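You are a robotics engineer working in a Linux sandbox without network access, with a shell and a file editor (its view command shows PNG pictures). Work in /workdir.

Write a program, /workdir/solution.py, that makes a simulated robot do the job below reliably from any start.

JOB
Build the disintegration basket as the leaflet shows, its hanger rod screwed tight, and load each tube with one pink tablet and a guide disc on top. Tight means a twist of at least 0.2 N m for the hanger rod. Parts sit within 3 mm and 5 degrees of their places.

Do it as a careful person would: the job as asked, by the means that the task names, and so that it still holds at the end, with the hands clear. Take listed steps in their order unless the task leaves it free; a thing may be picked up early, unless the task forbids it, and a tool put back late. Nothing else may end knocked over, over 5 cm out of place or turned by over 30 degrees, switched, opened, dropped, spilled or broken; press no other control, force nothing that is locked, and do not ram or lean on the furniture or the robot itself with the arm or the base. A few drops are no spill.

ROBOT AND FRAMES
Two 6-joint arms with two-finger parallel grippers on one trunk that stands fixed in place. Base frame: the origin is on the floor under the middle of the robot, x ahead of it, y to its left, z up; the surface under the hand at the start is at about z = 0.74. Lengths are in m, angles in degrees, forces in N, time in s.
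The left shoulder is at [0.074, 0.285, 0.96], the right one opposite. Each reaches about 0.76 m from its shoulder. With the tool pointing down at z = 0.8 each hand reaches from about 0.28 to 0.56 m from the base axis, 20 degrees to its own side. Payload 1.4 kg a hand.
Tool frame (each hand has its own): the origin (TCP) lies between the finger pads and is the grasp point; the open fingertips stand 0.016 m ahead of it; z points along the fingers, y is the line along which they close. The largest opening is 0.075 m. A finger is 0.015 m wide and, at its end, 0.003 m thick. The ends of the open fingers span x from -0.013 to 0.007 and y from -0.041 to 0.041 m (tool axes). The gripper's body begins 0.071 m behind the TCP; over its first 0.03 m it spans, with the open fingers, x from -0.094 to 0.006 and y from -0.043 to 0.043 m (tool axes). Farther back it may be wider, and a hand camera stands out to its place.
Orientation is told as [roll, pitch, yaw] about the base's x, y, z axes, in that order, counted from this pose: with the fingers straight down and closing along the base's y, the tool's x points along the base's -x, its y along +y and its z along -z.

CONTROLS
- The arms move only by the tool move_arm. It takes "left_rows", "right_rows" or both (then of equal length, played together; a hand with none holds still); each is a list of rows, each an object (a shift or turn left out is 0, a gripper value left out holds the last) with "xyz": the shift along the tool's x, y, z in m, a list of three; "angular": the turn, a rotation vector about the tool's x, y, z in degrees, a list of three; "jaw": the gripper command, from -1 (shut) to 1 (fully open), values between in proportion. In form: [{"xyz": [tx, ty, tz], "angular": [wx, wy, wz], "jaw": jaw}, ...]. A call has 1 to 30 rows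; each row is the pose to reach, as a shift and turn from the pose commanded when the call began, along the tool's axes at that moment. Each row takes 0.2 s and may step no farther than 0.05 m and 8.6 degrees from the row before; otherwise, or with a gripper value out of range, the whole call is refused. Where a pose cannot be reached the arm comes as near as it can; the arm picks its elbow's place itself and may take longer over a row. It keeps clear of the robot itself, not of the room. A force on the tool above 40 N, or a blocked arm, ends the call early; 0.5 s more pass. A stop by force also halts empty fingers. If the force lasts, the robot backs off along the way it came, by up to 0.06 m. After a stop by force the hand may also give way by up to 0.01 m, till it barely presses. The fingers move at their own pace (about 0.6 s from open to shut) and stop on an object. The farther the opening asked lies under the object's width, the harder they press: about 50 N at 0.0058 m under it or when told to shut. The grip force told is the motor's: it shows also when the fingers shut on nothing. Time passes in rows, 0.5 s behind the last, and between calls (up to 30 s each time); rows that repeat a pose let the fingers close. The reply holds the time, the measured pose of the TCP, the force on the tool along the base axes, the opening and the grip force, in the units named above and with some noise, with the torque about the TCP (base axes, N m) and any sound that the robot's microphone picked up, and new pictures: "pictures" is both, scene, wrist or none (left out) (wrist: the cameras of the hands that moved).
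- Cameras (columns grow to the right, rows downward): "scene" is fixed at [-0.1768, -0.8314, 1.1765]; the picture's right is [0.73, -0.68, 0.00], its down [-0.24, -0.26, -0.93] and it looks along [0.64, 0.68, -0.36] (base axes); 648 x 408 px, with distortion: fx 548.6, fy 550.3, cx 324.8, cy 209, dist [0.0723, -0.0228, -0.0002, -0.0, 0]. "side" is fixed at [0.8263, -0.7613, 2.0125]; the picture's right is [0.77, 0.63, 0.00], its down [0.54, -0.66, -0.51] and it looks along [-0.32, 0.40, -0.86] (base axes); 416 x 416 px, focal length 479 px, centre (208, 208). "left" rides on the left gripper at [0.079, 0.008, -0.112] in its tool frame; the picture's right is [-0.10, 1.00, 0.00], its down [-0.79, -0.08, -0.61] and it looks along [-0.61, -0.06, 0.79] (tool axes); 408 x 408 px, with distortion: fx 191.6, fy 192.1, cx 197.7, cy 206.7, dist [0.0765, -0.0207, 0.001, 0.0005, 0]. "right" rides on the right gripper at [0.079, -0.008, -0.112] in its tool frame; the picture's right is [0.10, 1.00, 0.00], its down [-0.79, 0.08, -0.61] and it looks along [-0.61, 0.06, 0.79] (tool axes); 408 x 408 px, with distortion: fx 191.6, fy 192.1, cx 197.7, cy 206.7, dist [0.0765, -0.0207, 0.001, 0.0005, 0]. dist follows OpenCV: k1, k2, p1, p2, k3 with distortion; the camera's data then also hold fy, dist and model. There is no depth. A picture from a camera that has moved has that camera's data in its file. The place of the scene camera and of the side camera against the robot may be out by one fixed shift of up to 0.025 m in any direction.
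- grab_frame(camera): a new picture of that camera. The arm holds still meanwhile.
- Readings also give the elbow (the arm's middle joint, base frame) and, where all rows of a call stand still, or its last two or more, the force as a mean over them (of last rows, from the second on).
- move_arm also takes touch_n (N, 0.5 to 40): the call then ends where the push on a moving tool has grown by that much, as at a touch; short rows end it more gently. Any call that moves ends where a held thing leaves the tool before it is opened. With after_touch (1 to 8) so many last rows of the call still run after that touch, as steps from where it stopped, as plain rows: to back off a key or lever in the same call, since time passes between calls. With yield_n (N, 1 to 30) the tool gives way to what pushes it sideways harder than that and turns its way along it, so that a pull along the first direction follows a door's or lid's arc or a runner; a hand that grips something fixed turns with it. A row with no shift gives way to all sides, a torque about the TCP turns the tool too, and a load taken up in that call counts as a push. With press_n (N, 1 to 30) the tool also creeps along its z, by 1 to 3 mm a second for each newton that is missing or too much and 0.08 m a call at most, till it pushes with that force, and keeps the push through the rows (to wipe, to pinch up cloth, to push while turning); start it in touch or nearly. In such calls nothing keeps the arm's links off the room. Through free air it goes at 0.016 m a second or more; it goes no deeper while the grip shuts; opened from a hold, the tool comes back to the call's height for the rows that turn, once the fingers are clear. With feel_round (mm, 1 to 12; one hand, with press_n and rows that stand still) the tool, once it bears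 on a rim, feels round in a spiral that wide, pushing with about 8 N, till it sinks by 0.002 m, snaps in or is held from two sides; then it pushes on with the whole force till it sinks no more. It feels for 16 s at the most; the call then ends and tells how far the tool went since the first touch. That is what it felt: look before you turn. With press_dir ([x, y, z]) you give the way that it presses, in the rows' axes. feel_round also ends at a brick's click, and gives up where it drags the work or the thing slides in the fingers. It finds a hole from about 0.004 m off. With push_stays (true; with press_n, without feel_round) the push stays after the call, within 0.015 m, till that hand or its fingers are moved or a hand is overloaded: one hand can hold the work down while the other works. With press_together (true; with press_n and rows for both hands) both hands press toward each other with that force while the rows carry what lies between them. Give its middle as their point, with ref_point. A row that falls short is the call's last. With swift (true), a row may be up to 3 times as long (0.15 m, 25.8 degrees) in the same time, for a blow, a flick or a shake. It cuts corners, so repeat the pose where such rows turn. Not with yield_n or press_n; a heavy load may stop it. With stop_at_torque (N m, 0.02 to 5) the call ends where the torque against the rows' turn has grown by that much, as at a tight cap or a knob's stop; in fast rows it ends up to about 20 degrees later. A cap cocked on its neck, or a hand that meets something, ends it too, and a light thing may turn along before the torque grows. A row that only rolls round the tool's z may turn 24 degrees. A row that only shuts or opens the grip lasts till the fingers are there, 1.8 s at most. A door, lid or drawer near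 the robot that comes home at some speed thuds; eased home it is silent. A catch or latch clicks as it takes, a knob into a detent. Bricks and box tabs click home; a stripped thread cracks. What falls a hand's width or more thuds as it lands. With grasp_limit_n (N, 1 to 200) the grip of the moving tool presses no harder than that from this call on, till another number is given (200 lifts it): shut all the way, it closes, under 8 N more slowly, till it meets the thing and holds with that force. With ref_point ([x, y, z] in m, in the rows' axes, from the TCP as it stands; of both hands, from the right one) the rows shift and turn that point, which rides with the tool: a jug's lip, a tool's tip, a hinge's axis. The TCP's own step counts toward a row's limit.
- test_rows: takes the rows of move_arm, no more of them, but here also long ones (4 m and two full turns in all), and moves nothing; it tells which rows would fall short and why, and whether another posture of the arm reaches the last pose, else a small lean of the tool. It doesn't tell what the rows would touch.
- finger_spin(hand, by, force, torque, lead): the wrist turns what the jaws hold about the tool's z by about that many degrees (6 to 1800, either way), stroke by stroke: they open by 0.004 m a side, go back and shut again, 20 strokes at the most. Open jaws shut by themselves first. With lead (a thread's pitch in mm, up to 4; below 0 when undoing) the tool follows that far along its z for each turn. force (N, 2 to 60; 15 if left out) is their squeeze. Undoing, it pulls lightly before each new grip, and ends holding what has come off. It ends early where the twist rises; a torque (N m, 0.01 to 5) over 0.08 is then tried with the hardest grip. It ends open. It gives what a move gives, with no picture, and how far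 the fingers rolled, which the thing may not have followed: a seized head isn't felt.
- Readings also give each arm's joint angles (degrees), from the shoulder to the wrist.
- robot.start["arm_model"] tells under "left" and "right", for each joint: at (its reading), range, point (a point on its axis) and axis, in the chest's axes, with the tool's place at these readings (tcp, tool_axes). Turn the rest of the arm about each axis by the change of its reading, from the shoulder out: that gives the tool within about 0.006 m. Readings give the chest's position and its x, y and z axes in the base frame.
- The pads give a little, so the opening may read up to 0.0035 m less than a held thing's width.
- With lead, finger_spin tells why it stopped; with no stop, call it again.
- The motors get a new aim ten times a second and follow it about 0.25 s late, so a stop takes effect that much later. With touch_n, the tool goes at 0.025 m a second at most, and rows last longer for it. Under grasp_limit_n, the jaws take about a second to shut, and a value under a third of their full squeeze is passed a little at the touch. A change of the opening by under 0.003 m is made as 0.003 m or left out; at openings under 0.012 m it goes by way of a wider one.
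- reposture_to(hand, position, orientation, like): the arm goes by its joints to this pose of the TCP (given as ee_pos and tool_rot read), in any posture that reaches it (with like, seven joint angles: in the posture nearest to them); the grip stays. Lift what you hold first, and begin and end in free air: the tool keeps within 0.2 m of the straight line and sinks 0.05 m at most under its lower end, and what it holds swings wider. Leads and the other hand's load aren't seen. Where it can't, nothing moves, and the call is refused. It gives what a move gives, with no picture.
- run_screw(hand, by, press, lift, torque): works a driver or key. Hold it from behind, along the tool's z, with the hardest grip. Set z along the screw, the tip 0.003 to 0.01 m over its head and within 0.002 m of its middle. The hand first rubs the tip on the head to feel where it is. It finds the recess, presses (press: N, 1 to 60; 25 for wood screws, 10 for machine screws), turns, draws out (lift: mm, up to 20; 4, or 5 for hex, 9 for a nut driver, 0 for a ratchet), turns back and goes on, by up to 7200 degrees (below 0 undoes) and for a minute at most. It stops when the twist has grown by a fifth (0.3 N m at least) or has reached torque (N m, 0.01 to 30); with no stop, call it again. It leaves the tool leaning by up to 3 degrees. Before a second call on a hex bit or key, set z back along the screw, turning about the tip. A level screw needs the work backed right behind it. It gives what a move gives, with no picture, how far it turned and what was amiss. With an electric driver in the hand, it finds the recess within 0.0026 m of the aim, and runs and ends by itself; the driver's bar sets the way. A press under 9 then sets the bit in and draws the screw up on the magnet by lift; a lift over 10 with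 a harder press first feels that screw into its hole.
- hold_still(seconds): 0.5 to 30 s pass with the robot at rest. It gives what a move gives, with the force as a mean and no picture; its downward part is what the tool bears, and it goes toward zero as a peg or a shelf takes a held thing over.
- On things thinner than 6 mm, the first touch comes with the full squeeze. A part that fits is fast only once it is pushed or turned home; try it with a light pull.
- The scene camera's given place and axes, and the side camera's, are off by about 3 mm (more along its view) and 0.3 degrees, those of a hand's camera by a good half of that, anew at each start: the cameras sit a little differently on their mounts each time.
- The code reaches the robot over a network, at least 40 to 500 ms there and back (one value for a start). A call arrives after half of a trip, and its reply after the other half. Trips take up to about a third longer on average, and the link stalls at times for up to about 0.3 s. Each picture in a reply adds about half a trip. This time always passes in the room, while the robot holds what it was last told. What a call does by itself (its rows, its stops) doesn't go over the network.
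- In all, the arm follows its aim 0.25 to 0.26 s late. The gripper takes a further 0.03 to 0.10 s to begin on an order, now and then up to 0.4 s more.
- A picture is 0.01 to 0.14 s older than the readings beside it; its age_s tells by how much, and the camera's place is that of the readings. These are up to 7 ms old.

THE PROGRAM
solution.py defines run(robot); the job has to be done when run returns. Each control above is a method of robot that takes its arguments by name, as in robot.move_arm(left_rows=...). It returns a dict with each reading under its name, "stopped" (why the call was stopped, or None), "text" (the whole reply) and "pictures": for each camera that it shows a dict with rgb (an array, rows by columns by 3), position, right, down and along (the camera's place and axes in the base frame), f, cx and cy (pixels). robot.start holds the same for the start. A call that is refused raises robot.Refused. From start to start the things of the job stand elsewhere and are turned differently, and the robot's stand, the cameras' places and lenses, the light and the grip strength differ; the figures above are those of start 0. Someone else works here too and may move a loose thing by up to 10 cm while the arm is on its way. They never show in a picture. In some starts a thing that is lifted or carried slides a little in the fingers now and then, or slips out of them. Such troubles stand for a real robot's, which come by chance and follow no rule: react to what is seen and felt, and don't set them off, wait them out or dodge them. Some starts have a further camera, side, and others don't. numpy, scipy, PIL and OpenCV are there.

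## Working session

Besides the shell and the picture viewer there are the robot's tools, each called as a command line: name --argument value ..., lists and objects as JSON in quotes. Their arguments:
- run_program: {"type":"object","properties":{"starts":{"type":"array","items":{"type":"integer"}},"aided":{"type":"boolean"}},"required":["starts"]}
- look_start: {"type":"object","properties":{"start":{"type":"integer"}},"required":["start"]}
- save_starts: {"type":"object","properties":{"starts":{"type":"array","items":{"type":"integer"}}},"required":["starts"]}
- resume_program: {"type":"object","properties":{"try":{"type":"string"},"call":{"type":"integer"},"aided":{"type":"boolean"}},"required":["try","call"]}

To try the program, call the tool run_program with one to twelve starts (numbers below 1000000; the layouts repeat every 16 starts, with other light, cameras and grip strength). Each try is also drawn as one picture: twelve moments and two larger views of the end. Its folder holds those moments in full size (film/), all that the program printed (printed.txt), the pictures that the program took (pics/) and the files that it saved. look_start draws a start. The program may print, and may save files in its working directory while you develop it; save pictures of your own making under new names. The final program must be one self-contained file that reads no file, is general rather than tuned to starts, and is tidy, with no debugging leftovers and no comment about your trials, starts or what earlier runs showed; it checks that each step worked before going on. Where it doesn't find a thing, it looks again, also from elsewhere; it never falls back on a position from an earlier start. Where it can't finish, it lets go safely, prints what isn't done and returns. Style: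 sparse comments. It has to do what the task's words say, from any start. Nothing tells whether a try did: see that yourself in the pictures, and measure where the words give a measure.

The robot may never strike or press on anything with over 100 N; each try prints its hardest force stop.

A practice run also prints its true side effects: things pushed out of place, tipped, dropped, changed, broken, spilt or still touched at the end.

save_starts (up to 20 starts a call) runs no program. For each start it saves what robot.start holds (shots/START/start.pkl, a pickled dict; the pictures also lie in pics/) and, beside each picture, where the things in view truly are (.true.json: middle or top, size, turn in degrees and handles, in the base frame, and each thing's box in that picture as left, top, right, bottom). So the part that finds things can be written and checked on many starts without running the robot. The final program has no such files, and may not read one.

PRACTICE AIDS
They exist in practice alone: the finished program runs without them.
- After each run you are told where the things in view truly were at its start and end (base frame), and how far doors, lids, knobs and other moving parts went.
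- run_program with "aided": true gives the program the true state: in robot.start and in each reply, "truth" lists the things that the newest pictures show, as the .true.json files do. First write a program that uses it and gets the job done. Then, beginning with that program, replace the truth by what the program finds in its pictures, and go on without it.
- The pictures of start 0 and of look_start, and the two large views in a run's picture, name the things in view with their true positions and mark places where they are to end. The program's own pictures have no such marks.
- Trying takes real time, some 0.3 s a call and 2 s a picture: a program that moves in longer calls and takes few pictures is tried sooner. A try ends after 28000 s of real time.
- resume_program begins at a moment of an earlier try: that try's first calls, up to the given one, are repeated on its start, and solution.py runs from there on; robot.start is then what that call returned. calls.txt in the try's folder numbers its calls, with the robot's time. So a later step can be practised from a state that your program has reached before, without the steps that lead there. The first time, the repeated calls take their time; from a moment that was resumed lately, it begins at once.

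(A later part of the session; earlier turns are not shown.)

```bash
cd /workdir; cat src/p3_arm.py
```

```text
# ---------------------------------------------------------------- moving

RUN_UP = np.array([0.8, 0, 0, 0, 0.8, 0.8]) * DEG
SWING_PLAY = 0.3 * DEG
STIFFNESS = np.array([80, 80, 80, 40, 10, 10])
LEVERS = np.array([0.5, 0.55, 0.4, 0.25, 0.2, 0.05])
MOST_LEAD = np.repeat([16 * MM, 4 * DEG], 3)


def straight(start, end, step):
    """Poses along a straight line, without its start."""
    move = untwist(inv(start) @ end)
    count = int(max(norm(move[:3]) / step, norm(move[3:]) / (170 * DEG * step))) + 1
    return start @ twist(move * np.linspace(0, 1, count + 1)[1:, None])


def eased(joints, paces):
    """Rows along a path of joint angles, none longer than the pace at its place; the arm swings if that changes fast."""
    gone = np.r_[0, np.cumsum(norm(np.diff(joints, axis=0) * LEVERS))]
    paces = (paces + 0.4 * abs(gone[:, None] - gone)).min(1)
    time = np.r_[0, np.cumsum(2 * np.diff(gone) / (paces[1:] + paces[:-1]))]
    ticks = np.linspace(0, time[-1], int(time[-1]) + 2)[1:]
    return np.transpose([np.interp(ticks, time, angles) for angles in joints.T])


class Arm:
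    """An arm whose true joint angles are its readings plus offsets that the camera finds."""

    def __init__(self, robot, side):
        self.robot, self.side = robot, side
        self.outward = 1 if side == 'left' else -1
        self.told_root = np.array(robot.start['chest position']) + [0.06, 0.3 * self.outward, 0]
        self.root, self.offset, self.mount = at(self.told_root), np.zeros(6), CAMERA_MOUNT[side]
        self.reading, self.slack = np.zeros(6), 0.
        self.take(robot.start)
        self.aim, self.lead, self.aim_in_doubt = self.reading, np.zeros(6), False
        self.hold, self.held = None, None
        self.bench_colour = np.ones(3, np.float32)

    def take(self, reply):
        self.reply = reply
        roll, pitch, yaw = np.array(reply[self.side + '_tool_rot']) * DEG
        read = at(reply[self.side + '_ee_pos'] - self.told_root) @ rot(Z, yaw) @ rot(Y, pitch) @ rot(X, roll) @ DOWN
        before, self.reading = self.reading, inverse(read)
        if np.isnan(self.reading).any():
            self.reading[1:4] = np.array(reply[self.side + '_joint angles'])[[1, 3, 4]] * DEG
        self.slack = np.clip(self.slack + self.reading[0] - before[0], 0, SWING_PLAY)
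        self.opening = reply[self.side + '_width']

    def to_true(self, reading):
        return reading + self.offset + sag(reading)

    def to_reading(self, q):
        return q - self.offset - sag(q - self.offset)

    @property
    def joints(self):
        return self.to_true(self.reading) - [self.slack, 0, 0, 0, 0, 0]

    @property
    def tool(self):
        return self.pose(self.joints)

    @property
    def lowest(self):
        """The height of the fingertips."""
        return carry(self.tool, hand_balls(self.opening)[:2 * len(FINGER), :3])[:, 2].min()

    def pose(self, q):
        return self.root @ forward(q)

    def solve(self, T, margin=3 * DEG, stretch=0.):
        """True joint angles for tool poses, NaN where out of reach."""
        q = inverse(inv(self.root) @ T, stretch)
        read = self.to_reading(q)
        fine = ((read > JOINT_LOW + margin) & (read < JOINT_HIGH - margin)).all(-1) & (read[..., 2] > ELBOW_BEND + margin)
        return np.where(fine[..., None], q, np.nan)

    def reaches(self, T, margin=3 * DEG):
        return ~np.isnan(self.solve(T, margin)[..., 0])

    def station(self, swing, radius, height, lean):
        """The joint angles that hold the hand at this radius from the arm's root, swung inward by so many degrees."""
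        foot = at(self.root[:3, 3] * [1, 1, 0]) @ rot(Z, -self.outward * swing * DEG)
        return self.solve(foot @ shift(radius, 0, height) @ facing(0, lean * DEG))

    def play(self, aims, opening=None, pace=0.04, look=False, **options):
        """Runs through joint aims, at least one row each. A stop is left in self.stopped."""
        path = [self.aim]
        for q in aims:
            fine = forward(np.linspace(path[-1], q, 13))
            steps = untwist(inv(fine[:-1]) @ fine[1:])
            length = max(12 * norm(steps[:, :3]).max(), 12 * norm(steps[:, 3:]).max() / (190 * DEG), norm((q - path[-1]) * LEVERS) / 2)
            count = int(length / pace) + 1
            path += list(np.linspace(path[-1], q, count + 1)[1:])
        jaw = {} if opening is None else {'jaw': float(np.clip(2 * opening / MAX_OPENING - 1, -1, 1))}
        for first in range(1, len(path), 20):
            part = np.array(path[first:first + 20])
            moves = untwist(inv(forward(self.aim)) @ forward(part))
            rows = [{'xyz': m[:3].tolist(), 'angular': (m[3:] / DEG).tolist(), **jaw} for m in moves]
            if look and first + 20 >= len(path):
                options['pictures'] = 'wrist'
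            self.take(self.robot.move_arm(**{self.side + '_rows': rows}, **options))
            self.stopped = self.reply['stopped'] or next((key for key in self.reply if 'out of reach' in key), None)
            self.aim = self.reading if self.stopped else part[-1]
            if self.stopped:
                self.aim_in_doubt = True
                break

    def look(self):
        pictures = self.reply.get('pictures') or {}
        if self.side not in pictures:
            pictures = self.robot.grab_frame(camera=self.side)['pictures']
        return View(self, pictures[self.side])

    def travel(self, waypoints, **options):
        """Goes through true joint angles. The joints that bear no weight end from one side, so that their play lies alike."""
        *aims, goal = self.to_reading(np.array(waypoints))
        ending = [goal + RUN_UP] * 2 + [goal + RUN_UP / 2, goal, goal]
        self.play(aims + ending, **options)
        miss = untwist(inv(forward(goal)) @ forward(self.reading))
        if (norm(miss[:3]) > 12 * MM or norm(miss[3:]) > 2.5 * DEG) and not self.stopped:
            if self.aim_in_doubt:
                self.aim = self.reading
            self.play(ending, **options)
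        self.aim_in_doubt = bool(self.stopped)
        self.slack = 0.
        self.take_lead()

    def take_lead(self):
        """Aims ahead from now on by what the hand now falls short."""
        self.lead = -self.miss(self.pose(self.to_true(self.aim)))
        self.lead[3:] *= norm(self.lead[3:]) > 0.7 * DEG

    @property
    def load(self):
        """Balls round what the hand holds, in the tool's frame."""
        return np.pad(carry(self.hold, self.held.kind.balls[:, :3]), ((0, 0), (0, 1))) if self.held else np.zeros((0, 4))

    def foot(self, tool):
        """The foot of what the hand holds, or else the TCP, for a tool pose."""
        return (tool @ self.hold @ shift(z=self.held.kind.bottom) if self.held else tool)[..., :3, 3]

    def miss(self, tool):
        """How far the foot is shifted, and the hand turned, from where this tool pose has them."""
        return np.r_[self.foot(self.tool) - self.foot(tool), untwist(self.tool @ inv(tool))[3:]]

    def glide(self, tools, pace=0.012, **options):
        """Goes straight through near poses, aiming ahead by what friction and load held back in the last free moves."""
        feet = self.foot(tools)
        ends = [self.pose(self.to_true(self.aim)), *(at(feet) @ twist(self.lead) @ at(-feet) @ tools)]
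        line = np.vstack([straight(a, b, 0.85 * pace) for a, b in zip(ends, ends[1:])])
        path = self.to_reading(self.solve(line, -2 * DEG, 15 * MM))
        if np.isnan(path).any():
            raise Setback('out of reach')
        self.play([*path, path[-1]], pace=pace, **options)
        print('   glide', self.miss(tools[-1]) / ([MM] * 3 + [DEG] * 3), 'lead', self.lead / ([MM] * 3 + [DEG] * 3), round(self.slack / DEG, 2), self.reply[self.side + '_wrist_force'], self.stopped or '')  #D

    def push(self, *tools):
        """A short move that may be in touch with something."""
        self.glide(np.array(tools))
        self.check()

    def check(self):
        if self.stopped:
            raise Setback(f'the {self.side} arm was stopped: {self.stopped}')

    def creep(self, *tools):
        """A short move through free air, which teaches how far to aim ahead."""
        self.push(*tools)
        miss = self.miss(tools[-1])
        swing = np.cross([0, 0, 1], self.tool[:3, 3] - self.root[:3, 3])
        aside = miss[:3] @ unit(swing)
        play = (SWING_PLAY * (aside < 0) - self.slack) * (abs(aside) > 0.4 * MM)
        step = np.r_[play * swing - miss[:3], -miss[3:] * (norm(miss[3:]) > 0.7 * DEG)]
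        self.lead = np.clip(self.lead + 0.75 * step, -MOST_LEAD, MOST_LEAD)

    def settle(self, tool, within=0.6 * MM, tries=8, height_within=2 * MM):
        """Comes down to a pose again and again until it is met; friction then acts as in the descent that follows."""
        for _ in range(tries):
            miss = self.miss(tool)
            if norm(miss[:2]) < within and abs(miss[2]) < height_within:
                return
            self.creep(*shift(z=np.array([11, 7, 4, 2, 0.8, 0]) * MM) @ tool)

    def relax(self, tool):
        """Takes back an aim far under the hand, which would let it slip down at the next jolt."""
        if self.lead[2] < -2.5 * MM:
            self.lead *= -2 * MM / self.lead[2]
            self.push(tool)

    def pressing(self, depth):
        """The shift of the aim that makes the soft joints press straight down."""
        q = self.joints
        motion = (self.foot(self.pose(q + 1e-5 * np.eye(6))) - self.foot(self.pose(q))) * 1e5
        give = motion.T @ (motion[:, 2] / STIFFNESS)
        return at(-depth * give / give[2])

    def sink(self, tool, depths, most):
        """Goes down under a pose by steps, until it is held up by more than most; it then presses and does not slide."""
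        held_up = 0.
        for step, depth in zip(np.diff(depths, prepend=0), depths):
            held_up = (held_up + min(step, 3 * MM)) * (held_up > 1.2 * MM)
            self.push(self.pressing(held_up) @ shift(z=held_up - depth) @ tool)
            held_up = self.miss(tool)[2] + depth
            if held_up > most:
                break

    def stir(self, tool, radii):
        """Circles round a pose, an eighth of a turn for each radius, and ends in the middle."""
        self.push(*[rot(Z, k * 45 * DEG) @ shift(radius) @ rot(Z, -k * 45 * DEG) @ tool for k, radius in enumerate(radii)], tool)

    def descend(self, tool, heights):
        for height in heights:
            self.creep(shift(z=height) @ tool)

    def rise(self, height):
        self.push(shift(z=height + 4 * MM) @ self.tool)

    def jaws(self, opening, rows=3, **options):
        self.play([self.aim] * rows, opening, **options)
```

```bash
cd /workdir; cat src/p9_job.py
```

```text
# ---------------------------------------------------------------- the job

RISE = {TUBE: 0.09, LID: 0.025, ROD: 0.1, TABLET: 0.04, DISC: 0.035}
SEAT_GAPE = 6 * MM
STROKE_STEP = 5 * DEG
MOST_STROKES, MOST_WIPES, MOST_JOGS, MOST_EARLY_DRAGS, MOST_STEPS, MOST_SETBACKS = 30, 8, 10, 5, 90, 12
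TIGHT_READING = 0.36  # N m, with up to 0.1 of joint friction in it


class Job(Hands):
    def __init__(self, robot):
        super().__init__(robot)
        self.tight, self.drags, self.doubts = False, 0, []

    @property
    def mishaps(self):
        return Setback, self.robot.Refused, ValueError, cv2.error

    def seat(self, kind, k, solids):
        pose = self.base @ SEATS[kind][k]
        gape, sight_cost = (2 * MM, 3) if kind is DISC else (SEAT_GAPE, 0)
        return Goal(kind, pose, solids, RISE[kind], gape, sight_cost, self.failures_of(kind, pose[:3, 3]), 75.5 * DEG)

    def order_pockets(self):
        """Leaves those pockets till last that can be reached between their neighbours."""
        left, order = list(self.empty[TUBE]), []
        while left:
            def cost(k):
                others = [solid for j in left if j != k for solid in TUBE.solids(self.base @ SEATS[TUBE][j])]
                return min(self.seat(TUBE, k, self.fixed + others).table(arm)[0].min() for arm in self.arms)
            order.insert(0, min(left, key=cost))
            left.remove(order[0])
        self.empty[TUBE] = order

    @staticmethod
    def displacement(view, shape, pose, room, name, least=0.35):
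        """How something shows displaced from where the calibration has it."""
        fit = Fit([view], shape, pose, room)
        print('  ' + name, round(fit.quality, 2), fit.count, (fit.place - pose[:3, 3]) * 1e3, untwist(fit.pose @ inv(pose))[3:] / DEG)  #D
        if fit.quality < least:
            raise Setback(f'the {name} is not in its place')
        return fit.pose @ inv(pose)

    def see_base(self, view):
        with suppress(Setback):
            return self.displacement(view, lambda eye: base_shape(eye, HOLES[self.empty[TUBE]]), self.base, slack(2, 2, 0.3, 0.3), 'lower plate')
        return np.eye(4)

    def see_lid(self, view):
        return self.displacement(view, lid_shape, self.base @ SEATS[LID][0], slack(2, 1, 0.3, 1), 'top plate', 0.15)

    def start(self, thing):
        kind = thing.kind
        return Goal(kind, thing.pose, self.solids(thing), kind.lift, GAPE, 2, self.failures_of(kind, thing.place))

    def rests(self, kind, solids):
        return [] if kind is ROD else rests_for(kind, free_spots(self.arms, solids, self.base), solids)

    def is_wedged(self, thing):
        """Whether a tablet is too near a wall to lie flat."""
        walls = [solid for solid in self.fixed if solid.pose[2, 3] + solid.half[2] > thing.place[2]]
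        return thing.kind is TABLET and any(solid.distance(thing.place) < TABLET_R + 0.5 * MM for solid in walls)

    def fetch(self, thing):
        """Brings a thing to a better place, in an unusual grip or by dragging it. Tells whether there was a way."""
        start, tries = self.start(thing), self.failures_of(thing.kind, thing.place)
        drag = self.plan_drag(thing, start.solids) if self.is_wedged(thing) or tries % 3 == 0 else None
        leg = None if drag else odd_leg(self.arms, start, self.rests(start.kind, start.solids), np.random.default_rng(len(self.failures)))
        print('FETCH', thing.kind.name, thing.place * 1e3, leg and (leg.arm.side, round(float(leg.cost), 1), round(np.arccos(-leg.pick[2, 2]) / DEG), round(np.arccos(-leg.place[2, 2]) / DEG)), 'call', self.robot.n)  #D
        if leg:
            self.pick(thing, leg)
            self.set_down(leg)
            return True
        drag = self.plan_drag(thing, start.solids) if drag is None else drag
        if drag:
            self.drags += 1
            self.drag(thing, *drag)
            self.look_round()
        return bool(drag)

    def in_lee(self):
        """The things that had better be taken before the basket stands in the way."""
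        for thing in self.loose[::-1]:
            if thing.in_lee is None:
                parts = (TUBE,) if thing.kind in (TUBE, LID) else (TUBE, LID, ROD)
                basket = [solid for kind in parts for seat in SEATS[kind] for solid in kind.solids(self.base @ seat)]
                thing.in_lee = thing.kind is not ROD and self.awkwardness(thing.kind, thing.pose, self.fixed + self.fences + basket) > 14
        return [thing for thing in self.loose[::-1] if thing.in_lee and thing.merit > 0.35 and self.failures_of(thing.kind, thing.place) < 2]

    def is_hemmed_in(self, thing):
        """Whether a thing gets much easier to take once other loose things are gone."""
        now, alone = (self.awkwardness(thing.kind, thing.pose, solids) for solids in (self.solids(thing), self.fixed + self.fences))
        return now > alone + 3

    def fit_next(self, kind):
        """Takes the handiest thing of a kind to a seat, or as far as one grip allows."""
        things = [thing for thing in self.loose if thing.kind is kind]
        for thing in self.in_lee() if kind is TUBE and self.drags < MOST_EARLY_DRAGS else []:
            if thing.kind is not TUBE:
                self.failures.append((thing.kind, thing.place))
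                if self.fetch(thing):
                    return
                self.failures.pop()
            elif not self.is_hemmed_in(thing):
                things = [thing]
                break
        if not things:
            self.failures.append((None, np.zeros(3)))
            raise Setback(f'no {kind.name} is in sight')
        solids = self.solids()
        seats = {self.seat(kind, k, solids): k for k in self.empty[kind][:1 if kind is TUBE else 6]}
        failures = {thing: self.failures_of(kind, thing.place) for thing in things}
        starts = {self.start(thing): thing for thing in things}
        start, end = min(itertools.product(starts, seats),
                         key=lambda pair: (min(best_leg(self.arms, *pair).cost, 30) + 5 * max(failures[starts[pair[0]]] - 1, 0)
                                           + 30 * (starts[pair[0]].merit < 0.35) - 30 * self.on_base(starts[pair[0]].place)))
        thing = starts[start]
        self.failures.append((kind, thing.place))
        leg = first_leg(self.arms, start, end, self.rests(start.kind, start.solids))
        print(kind.name.upper(), seats[end], thing.place * 1e3, leg and (leg.arm.side, round(float(leg.cost), 1), leg.end is end, round(np.arccos(-leg.pick[2, 2]) / DEG), round(np.arccos(-leg.place[2, 2]) / DEG)), 'call', self.robot.n)  #D
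        if leg is None or failures[thing] % 3 == 2 or (self.is_wedged(thing) and failures[thing] < 2):
            if self.fetch(thing):
                return
            if leg is None:
                raise Setback(f'the {kind.name} cannot be reached')
        self.pick(thing, leg)
        if leg.end is not end:
            return self.set_down(leg)
        self.failures[-1] = kind, end.pose[:3, 3]
        {TUBE: self.seat_tube, LID: self.seat_lid, ROD: self.seat_rod, TABLET: self.drop_tablet, DISC: self.drop_disc}[kind](leg)
        if kind in (TABLET, DISC) and not self.holds(kind, seats[end]):
            raise Setback(f'the {kind.name} has missed its tube')
        self.failures.pop()
        self.mark_fitted(kind, seats[end])

    def set_down(self, leg):
        arm = leg.arm
        tool = self.line_up(leg, self.bring(leg), lambda view: np.eye(4), shift(z=5.5 * MM))
        arm.push(tool, arm.pressing(2 * MM) @ shift(z=-2 * MM) @ tool)
        thing = self.let_go(arm, GAPE)
        thing.pose, thing.in_lee = self.on_support(leg.end.pose, thing.kind, 0.012), False
        self.loose.append(thing)

    def seat_tube(self, leg):
        arm = leg.arm
        self.enter(leg, self.see_base, POCKET_DEPTH, POCKET_DEPTH)
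        self.let_go(arm, SEAT_GAPE)
        self.robot.tag = 'out'  #D
        self.displacement(arm.look(), rim_shape, leg.end.pose, slack(1.5, 1, 0.01, 0.01), 'tube', 0.5)

    def seat_lid(self, leg):
        arm = leg.arm
        self.enter(leg, self.see_base, RECESS_DEPTH, RECESS_DEPTH)
        self.let_go(arm, GAPE)
        self.robot.tag = 'out'  #D
        fit = Fit([arm.look()], lid_shape, leg.end.pose, slack(3, 3, 2, 3))
        print('  seated', round(fit.quality, 2), untwist(inv(leg.end.pose) @ fit.pose) / ([MM] * 3 + [DEG] * 3))  #D
        if fit.quality < 0.35 or not self.is_seated(fit.pose):
            raise Setback('the top plate is not seated')

    def lower_rod(self, leg, see_seat, entry):
        """Once the bore guides the rod, it is held lightly, so that it follows and does not bind."""
        arm = leg.arm
        tool = self.enter(leg, see_seat, entry, 8 * MM)
        arm.jaws(0, grasp_limit_n=10)
        height = arm.miss(tool)[2]
        arm.sink(shift(z=height) @ tool, np.linspace(0, height, 9)[1:], 7 * MM)
        print('  stud', arm.miss(tool)[:3] * 1e3, arm.reply[arm.side + '_finger_force'])  #D
        self.let_go(arm, GAPE, 0.03)

    def seat_rod(self, leg):
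        self.lower_rod(leg, self.see_lid, ROD_LEN - 4 * MM)

    def plan_stroke(self):
        """The arm and the grips, about the knob's underside, of the best quarter turn clockwise."""
        knob = Goal(ROD, at(self.base[:3, 3]) @ shift(z=HUB_TOP), self.solids(self.fitted[-1]), 0.04, GAPE)
        strokes = []
        for arm, lean in itertools.product(self.arms, range(10, 55, 5)):
            grips = rot(Z, np.arange(30, -30, -1) * STROKE_STEP) @ grip(lean, 15 * MM)
            costs = knob.judge(arm, knob.pose @ grips) + lean / 30
            strokes += [(costs[k:k + 19].max(), arm, grips[k:k + 19]) for k in range(len(grips) - 18)]
        cost, arm, grips = min(strokes, key=lambda stroke: stroke[0])
        if cost == np.inf:
            raise Setback('the knob cannot be turned')
        return arm, grips

    def plate_turn(self, view):
        """How far the top plate is turned clockwise from its place."""
        seat = self.base @ SEATS[LID][0]
        fits = [Fit([view], lid_shape, seat @ rot(Z, turn * DEG), slack(2, 2, 0.5, 4)) for turn in (0, -7, -14, -21)]
        print('  turn', [(f.count, round(bearing((inv(seat) @ f.pose)[:3, 0]) / DEG, 1)) for f in fits])  #D
        return -bearing((inv(seat) @ max(fits, key=lambda fit: fit.count).pose)[:3, 0])

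    def stroke(self, arm, tools):
        """Turns the knob, slowly once it resists, and back if the top plate comes along. Tells whether to go on."""
        arm.glide(shift(z=-2 * MM) @ tools[1:], pace=0.035, stop_at_torque=0.25)
        for step in range(norm(untwist(inv(tools) @ arm.tool)[:, 3:]).argmin() + 1, len(tools)):
            arm.glide(tools[[step]], look=True)
            torque, turn = arm.reply[arm.side + '_torque'][2], self.plate_turn(arm.look())
            print('  snug', step, torque)  #D
            if turn > 3.5 * DEG:
                arm.glide(tools[[max(step - round(turn / STROKE_STEP), 0)]])
                return False
            if torque > TIGHT_READING:
                self.tight = True
                return False
        return True

    def tighten(self):
        """Turns the knob in quarter turns until the twist is well over what is asked."""
        arm, grips = self.plan_stroke()
        knob = self.base[:3, 3] + [0, 0, HUB_TOP]
        self.robot.tag = 'knob'  #D
        view = self.go(arm, arm.solve(shift(z=0.04) @ at(knob) @ grips[0]), ROD.width + GAPE, look=True)
        tools = at(carry(self.see_lid(view), knob[None])[0]) @ grips
        arm.descend(tools[0], (0.02, 0.008, 0.003))
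        for _ in range(MOST_STROKES):
            arm.creep(shift(z=MM) @ tools[0])
            arm.jaws(0, 4, grasp_limit_n=60)
            felt = arm.opening > 2 * ROD_R + 3 * MM
            go_on = self.grips(arm, ROD) and self.stroke(arm, tools)
            print('STROKE', _, arm.opening, arm.reply[arm.side + '_torque'], arm.miss(tools[0])[2] * 1e3)  #D
            arm.jaws(ROD.width + GAPE)
            if not go_on:
                break
            arm.glide(tools[::-1], pace=0.035)
        arm.take_lead()
        arm.rise(0.04)
        if not felt:
            self.fitted.pop()
            self.empty[ROD].append(0)
        if not self.tight:
            raise Setback('the rod did not come tight')
        self.fitted[-1].pose = at(knob)

    def drop_tablet(self, leg):
        arm = leg.arm
        self.line_up(leg, self.bring(leg), self.see_lid, np.eye(4), 1.5 * MM)
        self.let_go(arm, SEAT_GAPE, 0.025)

    def work_in(self, arm, mouth, plate):
        """Stirs the held disc on the mouth of its hole, pressing ever harder, until the fingertips meet the plate."""
        arm.push(mouth, shift(z=-2 * MM) @ mouth)
        print('  touch', arm.miss(mouth)[:3] * 1e3, round((arm.lowest - plate) * 1e3, 1), self.robot.disc(arm))  #D
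        centre = mouth
        for depth in np.array([3, 4, 6, 8, 10, 10]) * MM:
            miss = arm.miss(mouth)[:3]
            if arm.lowest - plate < 3 * MM:
                centre, radii = at(miss) @ shift(z=-2 * MM) @ mouth, np.linspace(2, 0.7, 12)
            else:
                centre, radii = at(miss * [-0.7, -0.7, 0]) @ centre, np.linspace(1, 2.5, 16)
            arm.stir(arm.pressing(depth) @ centre, radii * MM)
            print('  stir', arm.miss(mouth)[:3] * 1e3, round((arm.lowest - plate) * 1e3, 1), self.robot.disc(arm), arm.reply[arm.side + '_wrist_force'])  #D
            if depth > 3 * MM and arm.lowest - plate < 0.6 * MM:
                break

    def drop_disc(self, leg):
        """The hole is hardly wider than the disc, which may tumble if it is let go before it is well in.
        Later tries lie nearer or farther, as the camera tells that least well."""
        arm, pose = leg.arm, shift(z=-0.8 * MM) @ self.bring(leg)
        away = unit((pose - arm.tool @ arm.mount)[:3, 3] * [1, 1, 0])
        for tries, farther in enumerate(np.array([0, -1.5, 1.5, -3, 3, 0, -1.5, 1.5]) * MM):
            over = at(farther * away) @ shift(z=DISC_THICK / 2)
            home = self.line_up(leg, pose, self.see_lid, shift(z=4 * MM) @ over)
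            mouth, plate = over @ home, (home @ arm.hold)[2, 3]
            self.work_in(arm, mouth, plate)
            if arm.lowest - plate < (1.2 + 0.15 * tries) * MM:
                arm.push(arm.pressing(3 * MM) @ at(arm.miss(mouth)[:3]) @ mouth)
                print('  eased', arm.miss(mouth)[:3] * 1e3, round((arm.lowest - plate) * 1e3, 1), self.robot.disc(arm))  #D
                self.let_go(arm, 3.5 * MM, 0.025)
                return
            arm.rise(0.012)
        raise Setback('the disc does not go in')

    def point_at(self, hole, aside):
        """Brings the shut fingertips to just over a spot in the mouth of a hole. Returns the arm and its pose at that spot."""
        goal = Goal(DISC, hole @ shift(z=-DISC_THICK / 2), self.solids(), 0.031, -DISC.width)
        grips = np.array([tip_grip(lean, DISC_THICK / 2 + 4 * MM) for lean in LEANS])
        cost, arm, tool = min(((cost + lean / 20 + 2 * (arm is not self.active), arm, tool)
                               for arm in self.arms for cost, tool, lean in zip(*goal.options(arm, grips), LEANS)), key=lambda option: option[0])
        if cost == np.inf:
            raise Setback('a hole cannot be reached')
        self.robot.tag = 'wipe'  #D
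        view = self.go(arm, arm.solve(shift(z=0.03) @ tool), 0, look=True)
        spot = self.see_lid(view) @ at(aside) @ shift(z=-4 * MM) @ tool
        arm.descend(spot, (0.015, 0.009, 0.006))
        arm.settle(shift(z=0.006) @ spot, MM, 2)
        return arm, spot

    def wipe(self, hole, disc, depth):
        """Presses on a disc that has stuck in the mouth of its hole, and strokes it toward its high side."""
        uphill = -unit(disc[:3, 2] * [1, 1, 0])
        arm, start = self.point_at(hole, carry(disc, BORES[:1])[0] - hole[:3, 3] + 4 * MM * uphill)
        arm.push(start, *[at(way * MM * uphill) @ arm.pressing(min(way / 3, 1) * depth) @ start for way in range(12)])
        print('  wipe', arm.miss(start)[:3] * 1e3, uphill, arm.reply[arm.side + '_wrist_force'])  #D
        arm.rise(0.02)

    def jog(self, hole):
        """Rattles the fingertips in a hole. That shakes the tube, and a disc that has landed askew in it slides flat."""
        arm, start = self.point_at(hole, np.zeros(3))
        arm.sink(start, np.arange(0, 12, 2) * MM, 4 * MM)
        for way in circle((0, 0, 0), 10 * MM, 8, 0)[0][:4]:
            middle = arm.pressing(4 * MM) @ shift(z=arm.miss(start)[2]) @ start
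            arm.push(*[at(side * way) @ middle for side in (1, 1, -1, -1) * 3], middle)
        print('  wipe jog', arm.miss(start)[:3] * 1e3, arm.reply[arm.side + '_wrist_force'])  #D
        arm.rise(0.03)

    def view_down(self, hole, change=0):
        """A picture from straight over a hole, in a posture that differs from the present one by about so much."""
        random = np.random.default_rng(len(self.failures))
        height, spin, aside, nod = random.uniform([0.09, -np.pi, -0.5, -0.6], [0.2, np.pi, 0.5, -0.3], (8000, 4)).T
        cameras = hole @ shift(z=height) @ rot(X, np.pi) @ rot(Z, spin) @ rot(Y, aside) @ rot(X, nod)
        options = []
        for arm in self.arms:
            joints = arm.solve(cameras @ inv(arm.mount), 5 * DEG)
            costs = abs(norm(joints - arm.joints) - change) + 10 * height + stretch_cost(joints) + 3 * (arm is not self.active)
            best = np.argsort(costs)[:min(400, np.isfinite(costs).sum())]
            gaps = np.maximum(self.room(arm, joints[best], self.solids(), 0), 1e-4)
            options += [(costs[k] + 0.1 / gap, arm, joints[k]) for k, gap in zip(best, gaps) if gap > 0.015]
        if not options:
            raise Setback('a tube cannot be looked into')
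        _, arm, joints = min(options, key=lambda option: option[0])
        self.robot.tag = 'down'  #D
        return self.go(arm, joints, 0, look=True)

    def uppermost(self, k):
        """The kind of part that shows at the bottom of a tube, if any. A disc that sticks or lies askew is seen to first."""
        hole = self.base @ shift(z=LID_TOP) @ at(HOLES[k])
        u, v = grid(*[np.arange(-10, 11) * MM] * 2)
        bottom = np.c_[u, v, 0 * u][np.hypot(u, v) <= 10 * MM]
        wipes, jogs, unclear = 0, 0, 0
        while unclear < 2:
            view = self.view_down(hole, (unclear + jogs) % 2 * 90 * DEG)
            mouth = self.see_lid(view) @ hole
            tablet_top = mouth @ shift(z=TABLET_THICK - POCKET_DEPTH - LID_TOP)
            pink = np.quantile(sample(view.pink / (view.grey + 0.05), view.pixel(carry(tablet_top, bottom))), 0.88)
            disc, stuck = match_bores(view, mouth @ shift(z=-3 * MM), np.diag(slack(0.4, 1, 14, 0.01)))
            flat = match_bores(view, tablet_top @ shift(z=DISC_THICK / 2), np.diag(slack(1, 2, 3, 0.01)))[1]
            askew = match_bores(view, tablet_top @ shift(z=9 * MM), np.diag(slack(0.5, 2, 25, 0.01)))[1]
            print('  ASKEW', round(askew - flat, 2))  #D
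            print('  DOWN', k, round(pink, 2), round(flat, 2), round(stuck, 2), round(np.arccos(disc[2, 2]) / DEG), (view.eye - hole[:3, 3]) * 1e3, [(t['name'][-6:], t['centre'][2], t['tilt']) for t in view.arm.reply.get('truth', []) if t['name'][-4:] in ('disc', 'blet') and norm(t['centre'][:2] - hole[:2, 3]) < 0.018])  #D
            if pink > 0.25:
                return TABLET
            if stuck < 0.3 and flat > max(askew - 0.04, 0.15):
                return DISC
            if stuck > 0.15:
                if wipes == MOST_WIPES:
                    raise Setback('a disc sticks in its hole')
                self.wipe(hole, hole @ inv(mouth) @ disc, min(5 + 4 * wipes, 21) * MM)
                wipes += 1
            elif self.kind is DISC and jogs < MOST_JOGS:
                self.jog(hole)
                jogs += 1
            else:
                unclear += 1

    def holds(self, kind, k):
        """Whether a tube holds its tablet, or its disc."""
        uppermost = self.uppermost(k)
        if kind is DISC and uppermost is None:
            self.doubts.append('a disc that may not lie flat on its tablet')
            return True
        return uppermost is kind

    @property
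    def kind(self):
        """The kind of part whose turn it is."""
        return next((kind for kind in SEATS if self.empty[kind] or (kind is ROD and not self.tight)), None)

    def empty_hand(self):
        """Draws the working hand back, and sets down what it still holds."""
        arm = self.active
        if arm is None:
            return
        if arm.held and not self.grips(arm, arm.held.kind):
            if arm.held.kind is ROD and self.on_base(arm.tool[:3, 3]):
                self.mark_fitted(ROD, 0)  # it may have dropped into the bore; tighten() will feel that
            arm.held = None
        with suppress(Setback):
            arm.rise(0.09 if arm.held and arm.held.kind is ROD else 0.03)
        if arm.held:
            kind, solids = arm.held.kind, self.solids()
            origin = Goal(kind, self.rod_in_holder if kind is ROD else arm.held.pose, solids, kind.lift, GAPE)
            options = [(*rest.options(arm, inv(arm.hold)[None]), rest) for rest in [origin] + self.rests(kind, solids)]
            _, tools, rest = min(options, key=lambda option: option[0][0] + 20 * (option[2] is origin))
            leg = SimpleNamespace(arm=arm, place=tools[0], end=rest)
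            if kind is ROD:
                self.lower_rod(leg, lambda view: np.eye(4), HOLDER[2] - HOLDER_FLOOR)
            else:
                self.set_down(leg)

    def set_up(self):
        for arm in self.arms:
            arm.travel([arm.station(*PARK)], opening=0)
        self.look_round(self.calibrate(self.survey(SURVEY)), furnish=True)
        self.order_pockets()

    def find_strays(self, kind):
        """The tablets or discs that have come to lie on the top plate."""
        top = self.base @ shift(z=LID_TOP)
        views = [self.view_down(top @ at(hole)) for hole in HOLES[::2]]
        if kind is TABLET:
            fits = find_tablets(Plan(views, self.base, -0.07, 0.07, 0.07), top[2, 3])
            finds = [(at([*fit.place[:2], top[2, 3] + kind.top]), fit.quality) for fit in fits if abs(fit.place[2] - top[2, 3]) < 0.012]
        else:
            guesses = top @ rot(Z, np.arange(24) * 15 * DEG) @ shift(0.034, 0, kind.top)
            finds = [match_bores(view, guess, np.diag(slack(6, 1, 8, 0.01)))
                     for view in views for guess in guesses if norm((guess[:3, 3] - view.eye)[:2]) < 0.036]
            finds = [find for find in finds if norm(carry(top, HOLES)[:, :2] - find[0][:2, 3]).min() > 3.5 * MM]
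        print('  strays', [((pose[:3, 3] * 1e3).round(), round(np.arccos(pose[2, 2]) / DEG), round(merit, 2)) for pose, merit in sorted(finds, key=lambda find: -find[1])[:4]])  #D
        finds = [Thing(kind, pose) for pose, merit in sorted(finds, key=lambda find: -find[1]) if merit > 0.35 and self.on_base(pose[:3, 3])]
        return finds[:1]

    def recover(self):
        """Finds out anew where things are; a missing tablet or disc may have fallen onto the top plate or into a tube."""
        self.empty_hand()
        self.look_round()
        kind = self.kind
        if kind in (TABLET, DISC):
            if self.in_sight(kind) < len(self.empty[kind]):
                self.loose += self.find_strays(kind)
            for k in list(self.empty[kind]):
                if self.in_sight(kind) < len(self.empty[kind]) and self.holds(kind, k):
                    self.mark_fitted(kind, k)

    def work(self):
        upset, setbacks = False, 0
        for _ in range(MOST_STEPS):
            if self.kind is None or setbacks > MOST_SETBACKS:
                break
            self.robot.dump(self)  #D
            kind, undone = self.kind, self.undone()
            try:
                if upset:
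                    self.recover()
                elif self.empty[kind]:
                    self.fit_next(kind)
                else:
                    self.tighten()
                upset = kind is TUBE and self.kind is LID
            except self.mishaps as setback:
                if not isinstance(setback, Setback): _tb.print_exc(file=_sys.stdout)  #D
                print('SETBACK', setback, 'call', self.robot.n)  #D
                self.robot.setback()  #D
                upset, setbacks = True, setbacks + 1
            setbacks *= undone == self.undone()

    def finish(self):
        with suppress(*self.mishaps):
            self.empty_hand()
        with suppress(*self.mishaps):
            if self.active:
                self.park()

    def undone(self):
        tasks = [f'{count} x {kind.name} to be put in' for kind, count in self.wanted.items() if count]
        return tasks + ['the rod to be screwed tight'] * (not self.tight) + self.doubts
```

```bash
cd /workdir; ls -d */ | head -30; ls runs 2>/dev/null | tail -12; cat sub.py; cat build.py; cat d.sh
```

```text
dev/
pics/
runs/
shots/
src/
src_bak1/
src_bak10/
src_bak11/
src_bak12/
src_bak13/
src_bak2/
src_bak3/
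src_bak4/
src_bak5/
src_bak6/
src_bak7/
src_bak8/
src_bak9/
start0/
v/
057_start160
057_start161
058_start160
059_start160
060_start162
060_start163
060_start164
060_start165
060_start167
060_start169
060_start173
060_start175
def sub(f,a,b):
    f=f if '/' in f else __import__('glob').glob(f'/workdir/src/{f}*.py')[0]
    s=open(f).read();assert s.count(a)>=1,(f,a);open(f,'w').write(s.replace(a,b))
def between(f,a,b,new):
    f=f if '/' in f else __import__('glob').glob(f'/workdir/src/{f}*.py')[0]
    s=open(f).read();i=s.index(a);j=s.index(b,i) if b else len(s);open(f,'w').write(s[:i]+new+s[j:])
import sys,glob,re,base64
# build.py final | dev [x_name] [run:call]
parts=sorted(glob.glob('src/p[0-9]*.py'))
final=sys.argv[1]=='final'
extra=['src/z_run.py'] if final else ['src/dev.py']+['src/'+a+'.py' for a in sys.argv[1:] if a.startswith('x_')]
s=''.join(open(f).read() for f in parts+extra)
if final: s=''.join(l for l in s.splitlines(True) if not l.rstrip().endswith('#D'))
for a in sys.argv[1:]:
    if ':' in a:
        r,c=a.split(':');f=glob.glob(f'runs/{r}*/st{c}.pkl')[-1]
        s+=f'\nRESUME = ({c}, {base64.b64encode(open(f,"rb").read())!r})\n'
open('solution.py','w').write(s)
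compile(s,'solution.py','exec')
#!/bin/bash
# d.sh run: setbacks and disc summary
for r in runs/$1*; do echo ${r#runs/}; grep -E "SETB|FETCH|DRAG|  hole|  wipe" $r/dbg.txt | cut -c1-${2:-110}
grep -E "^DISC|touch|stir|eased" -h $r/dbg.txt | awk '/DISC/{printf " | %s L%s ", $2,$(NF-2)} /touch|eased/{match($0,/\] -?[0-9.]+ \[/); printf "%s%s ", substr($1,1,1), substr($0,RSTART+2,RLENGTH-4)} /stir/{printf "."} END{print ""}'; done
```

```bash
cd /workdir; grep -n "" runs/060_start175/dbg.txt | awk '/TUBE.*815/{f=1} f{print; n++} n>40{exit}' | cut -c1-200
```

```text
(no output)
```

```bash
cd /workdir; grep -nE "^TUBE|SETB|FETCH|DRAG" runs/060_start175/dbg.txt | cut -c1-160 | head -20; grep -n "call 180" runs/060_start175/dbg.txt
```

```text
42:TUBE 5 [579.38 104.57 778.81] ('right', 6.0, True, 45, 45) call 36
102:TUBE 0 [595.57 216.31 778.86] ('left', 8.0, True, 50, 50) call 85
141:TUBE 3 [685.12 290.11 778.98] ('left', 6.2, True, 45, 45) call 118
195:TUBE 2 [826.16 275.4  778.8 ] ('left', 26.9, False, 79, 11) call 161
198:SETBACK the tube is not where it was call 163
228:TUBE 2 [824.85 274.79 778.93] ('left', 23.5, False, 79, 11) call 180
245:SETBACK the tube was missed call 197
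275:TUBE 2 [841.76 262.1  778.76] None call 214
276:FETCH tube [841.76 262.1  778.76] None call 214
277:DRAG tube [841.76 262.1  778.76] 0 inf ()
278:SETBACK the tube cannot be reached call 214
308:TUBE 2 [842.45 262.24 778.93] None call 230
309:FETCH tube [842.45 262.24 778.93] None call 230
310:DRAG tube [842.45 262.24 778.93] 0 inf ()
311:SETBACK the tube cannot be reached call 230
341:TUBE 2 [648.21  36.34 778.94] ('left', 6.7, True, 45, 45) call 246
378:TUBE 1 [ 734.69 -151.34  778.93] ('right', 9.2, True, 55, 55) call 275
580:TUBE 4 [842.2  262.27 778.89] None call 422
581:DRAG tube [842.2  262.27 778.89] 0 inf ()
582:FETCH tube [842.2  262.27 778.89] None call 422
228:TUBE 2 [824.85 274.79 778.93] ('left', 23.5, False, 79, 11) call 180
```

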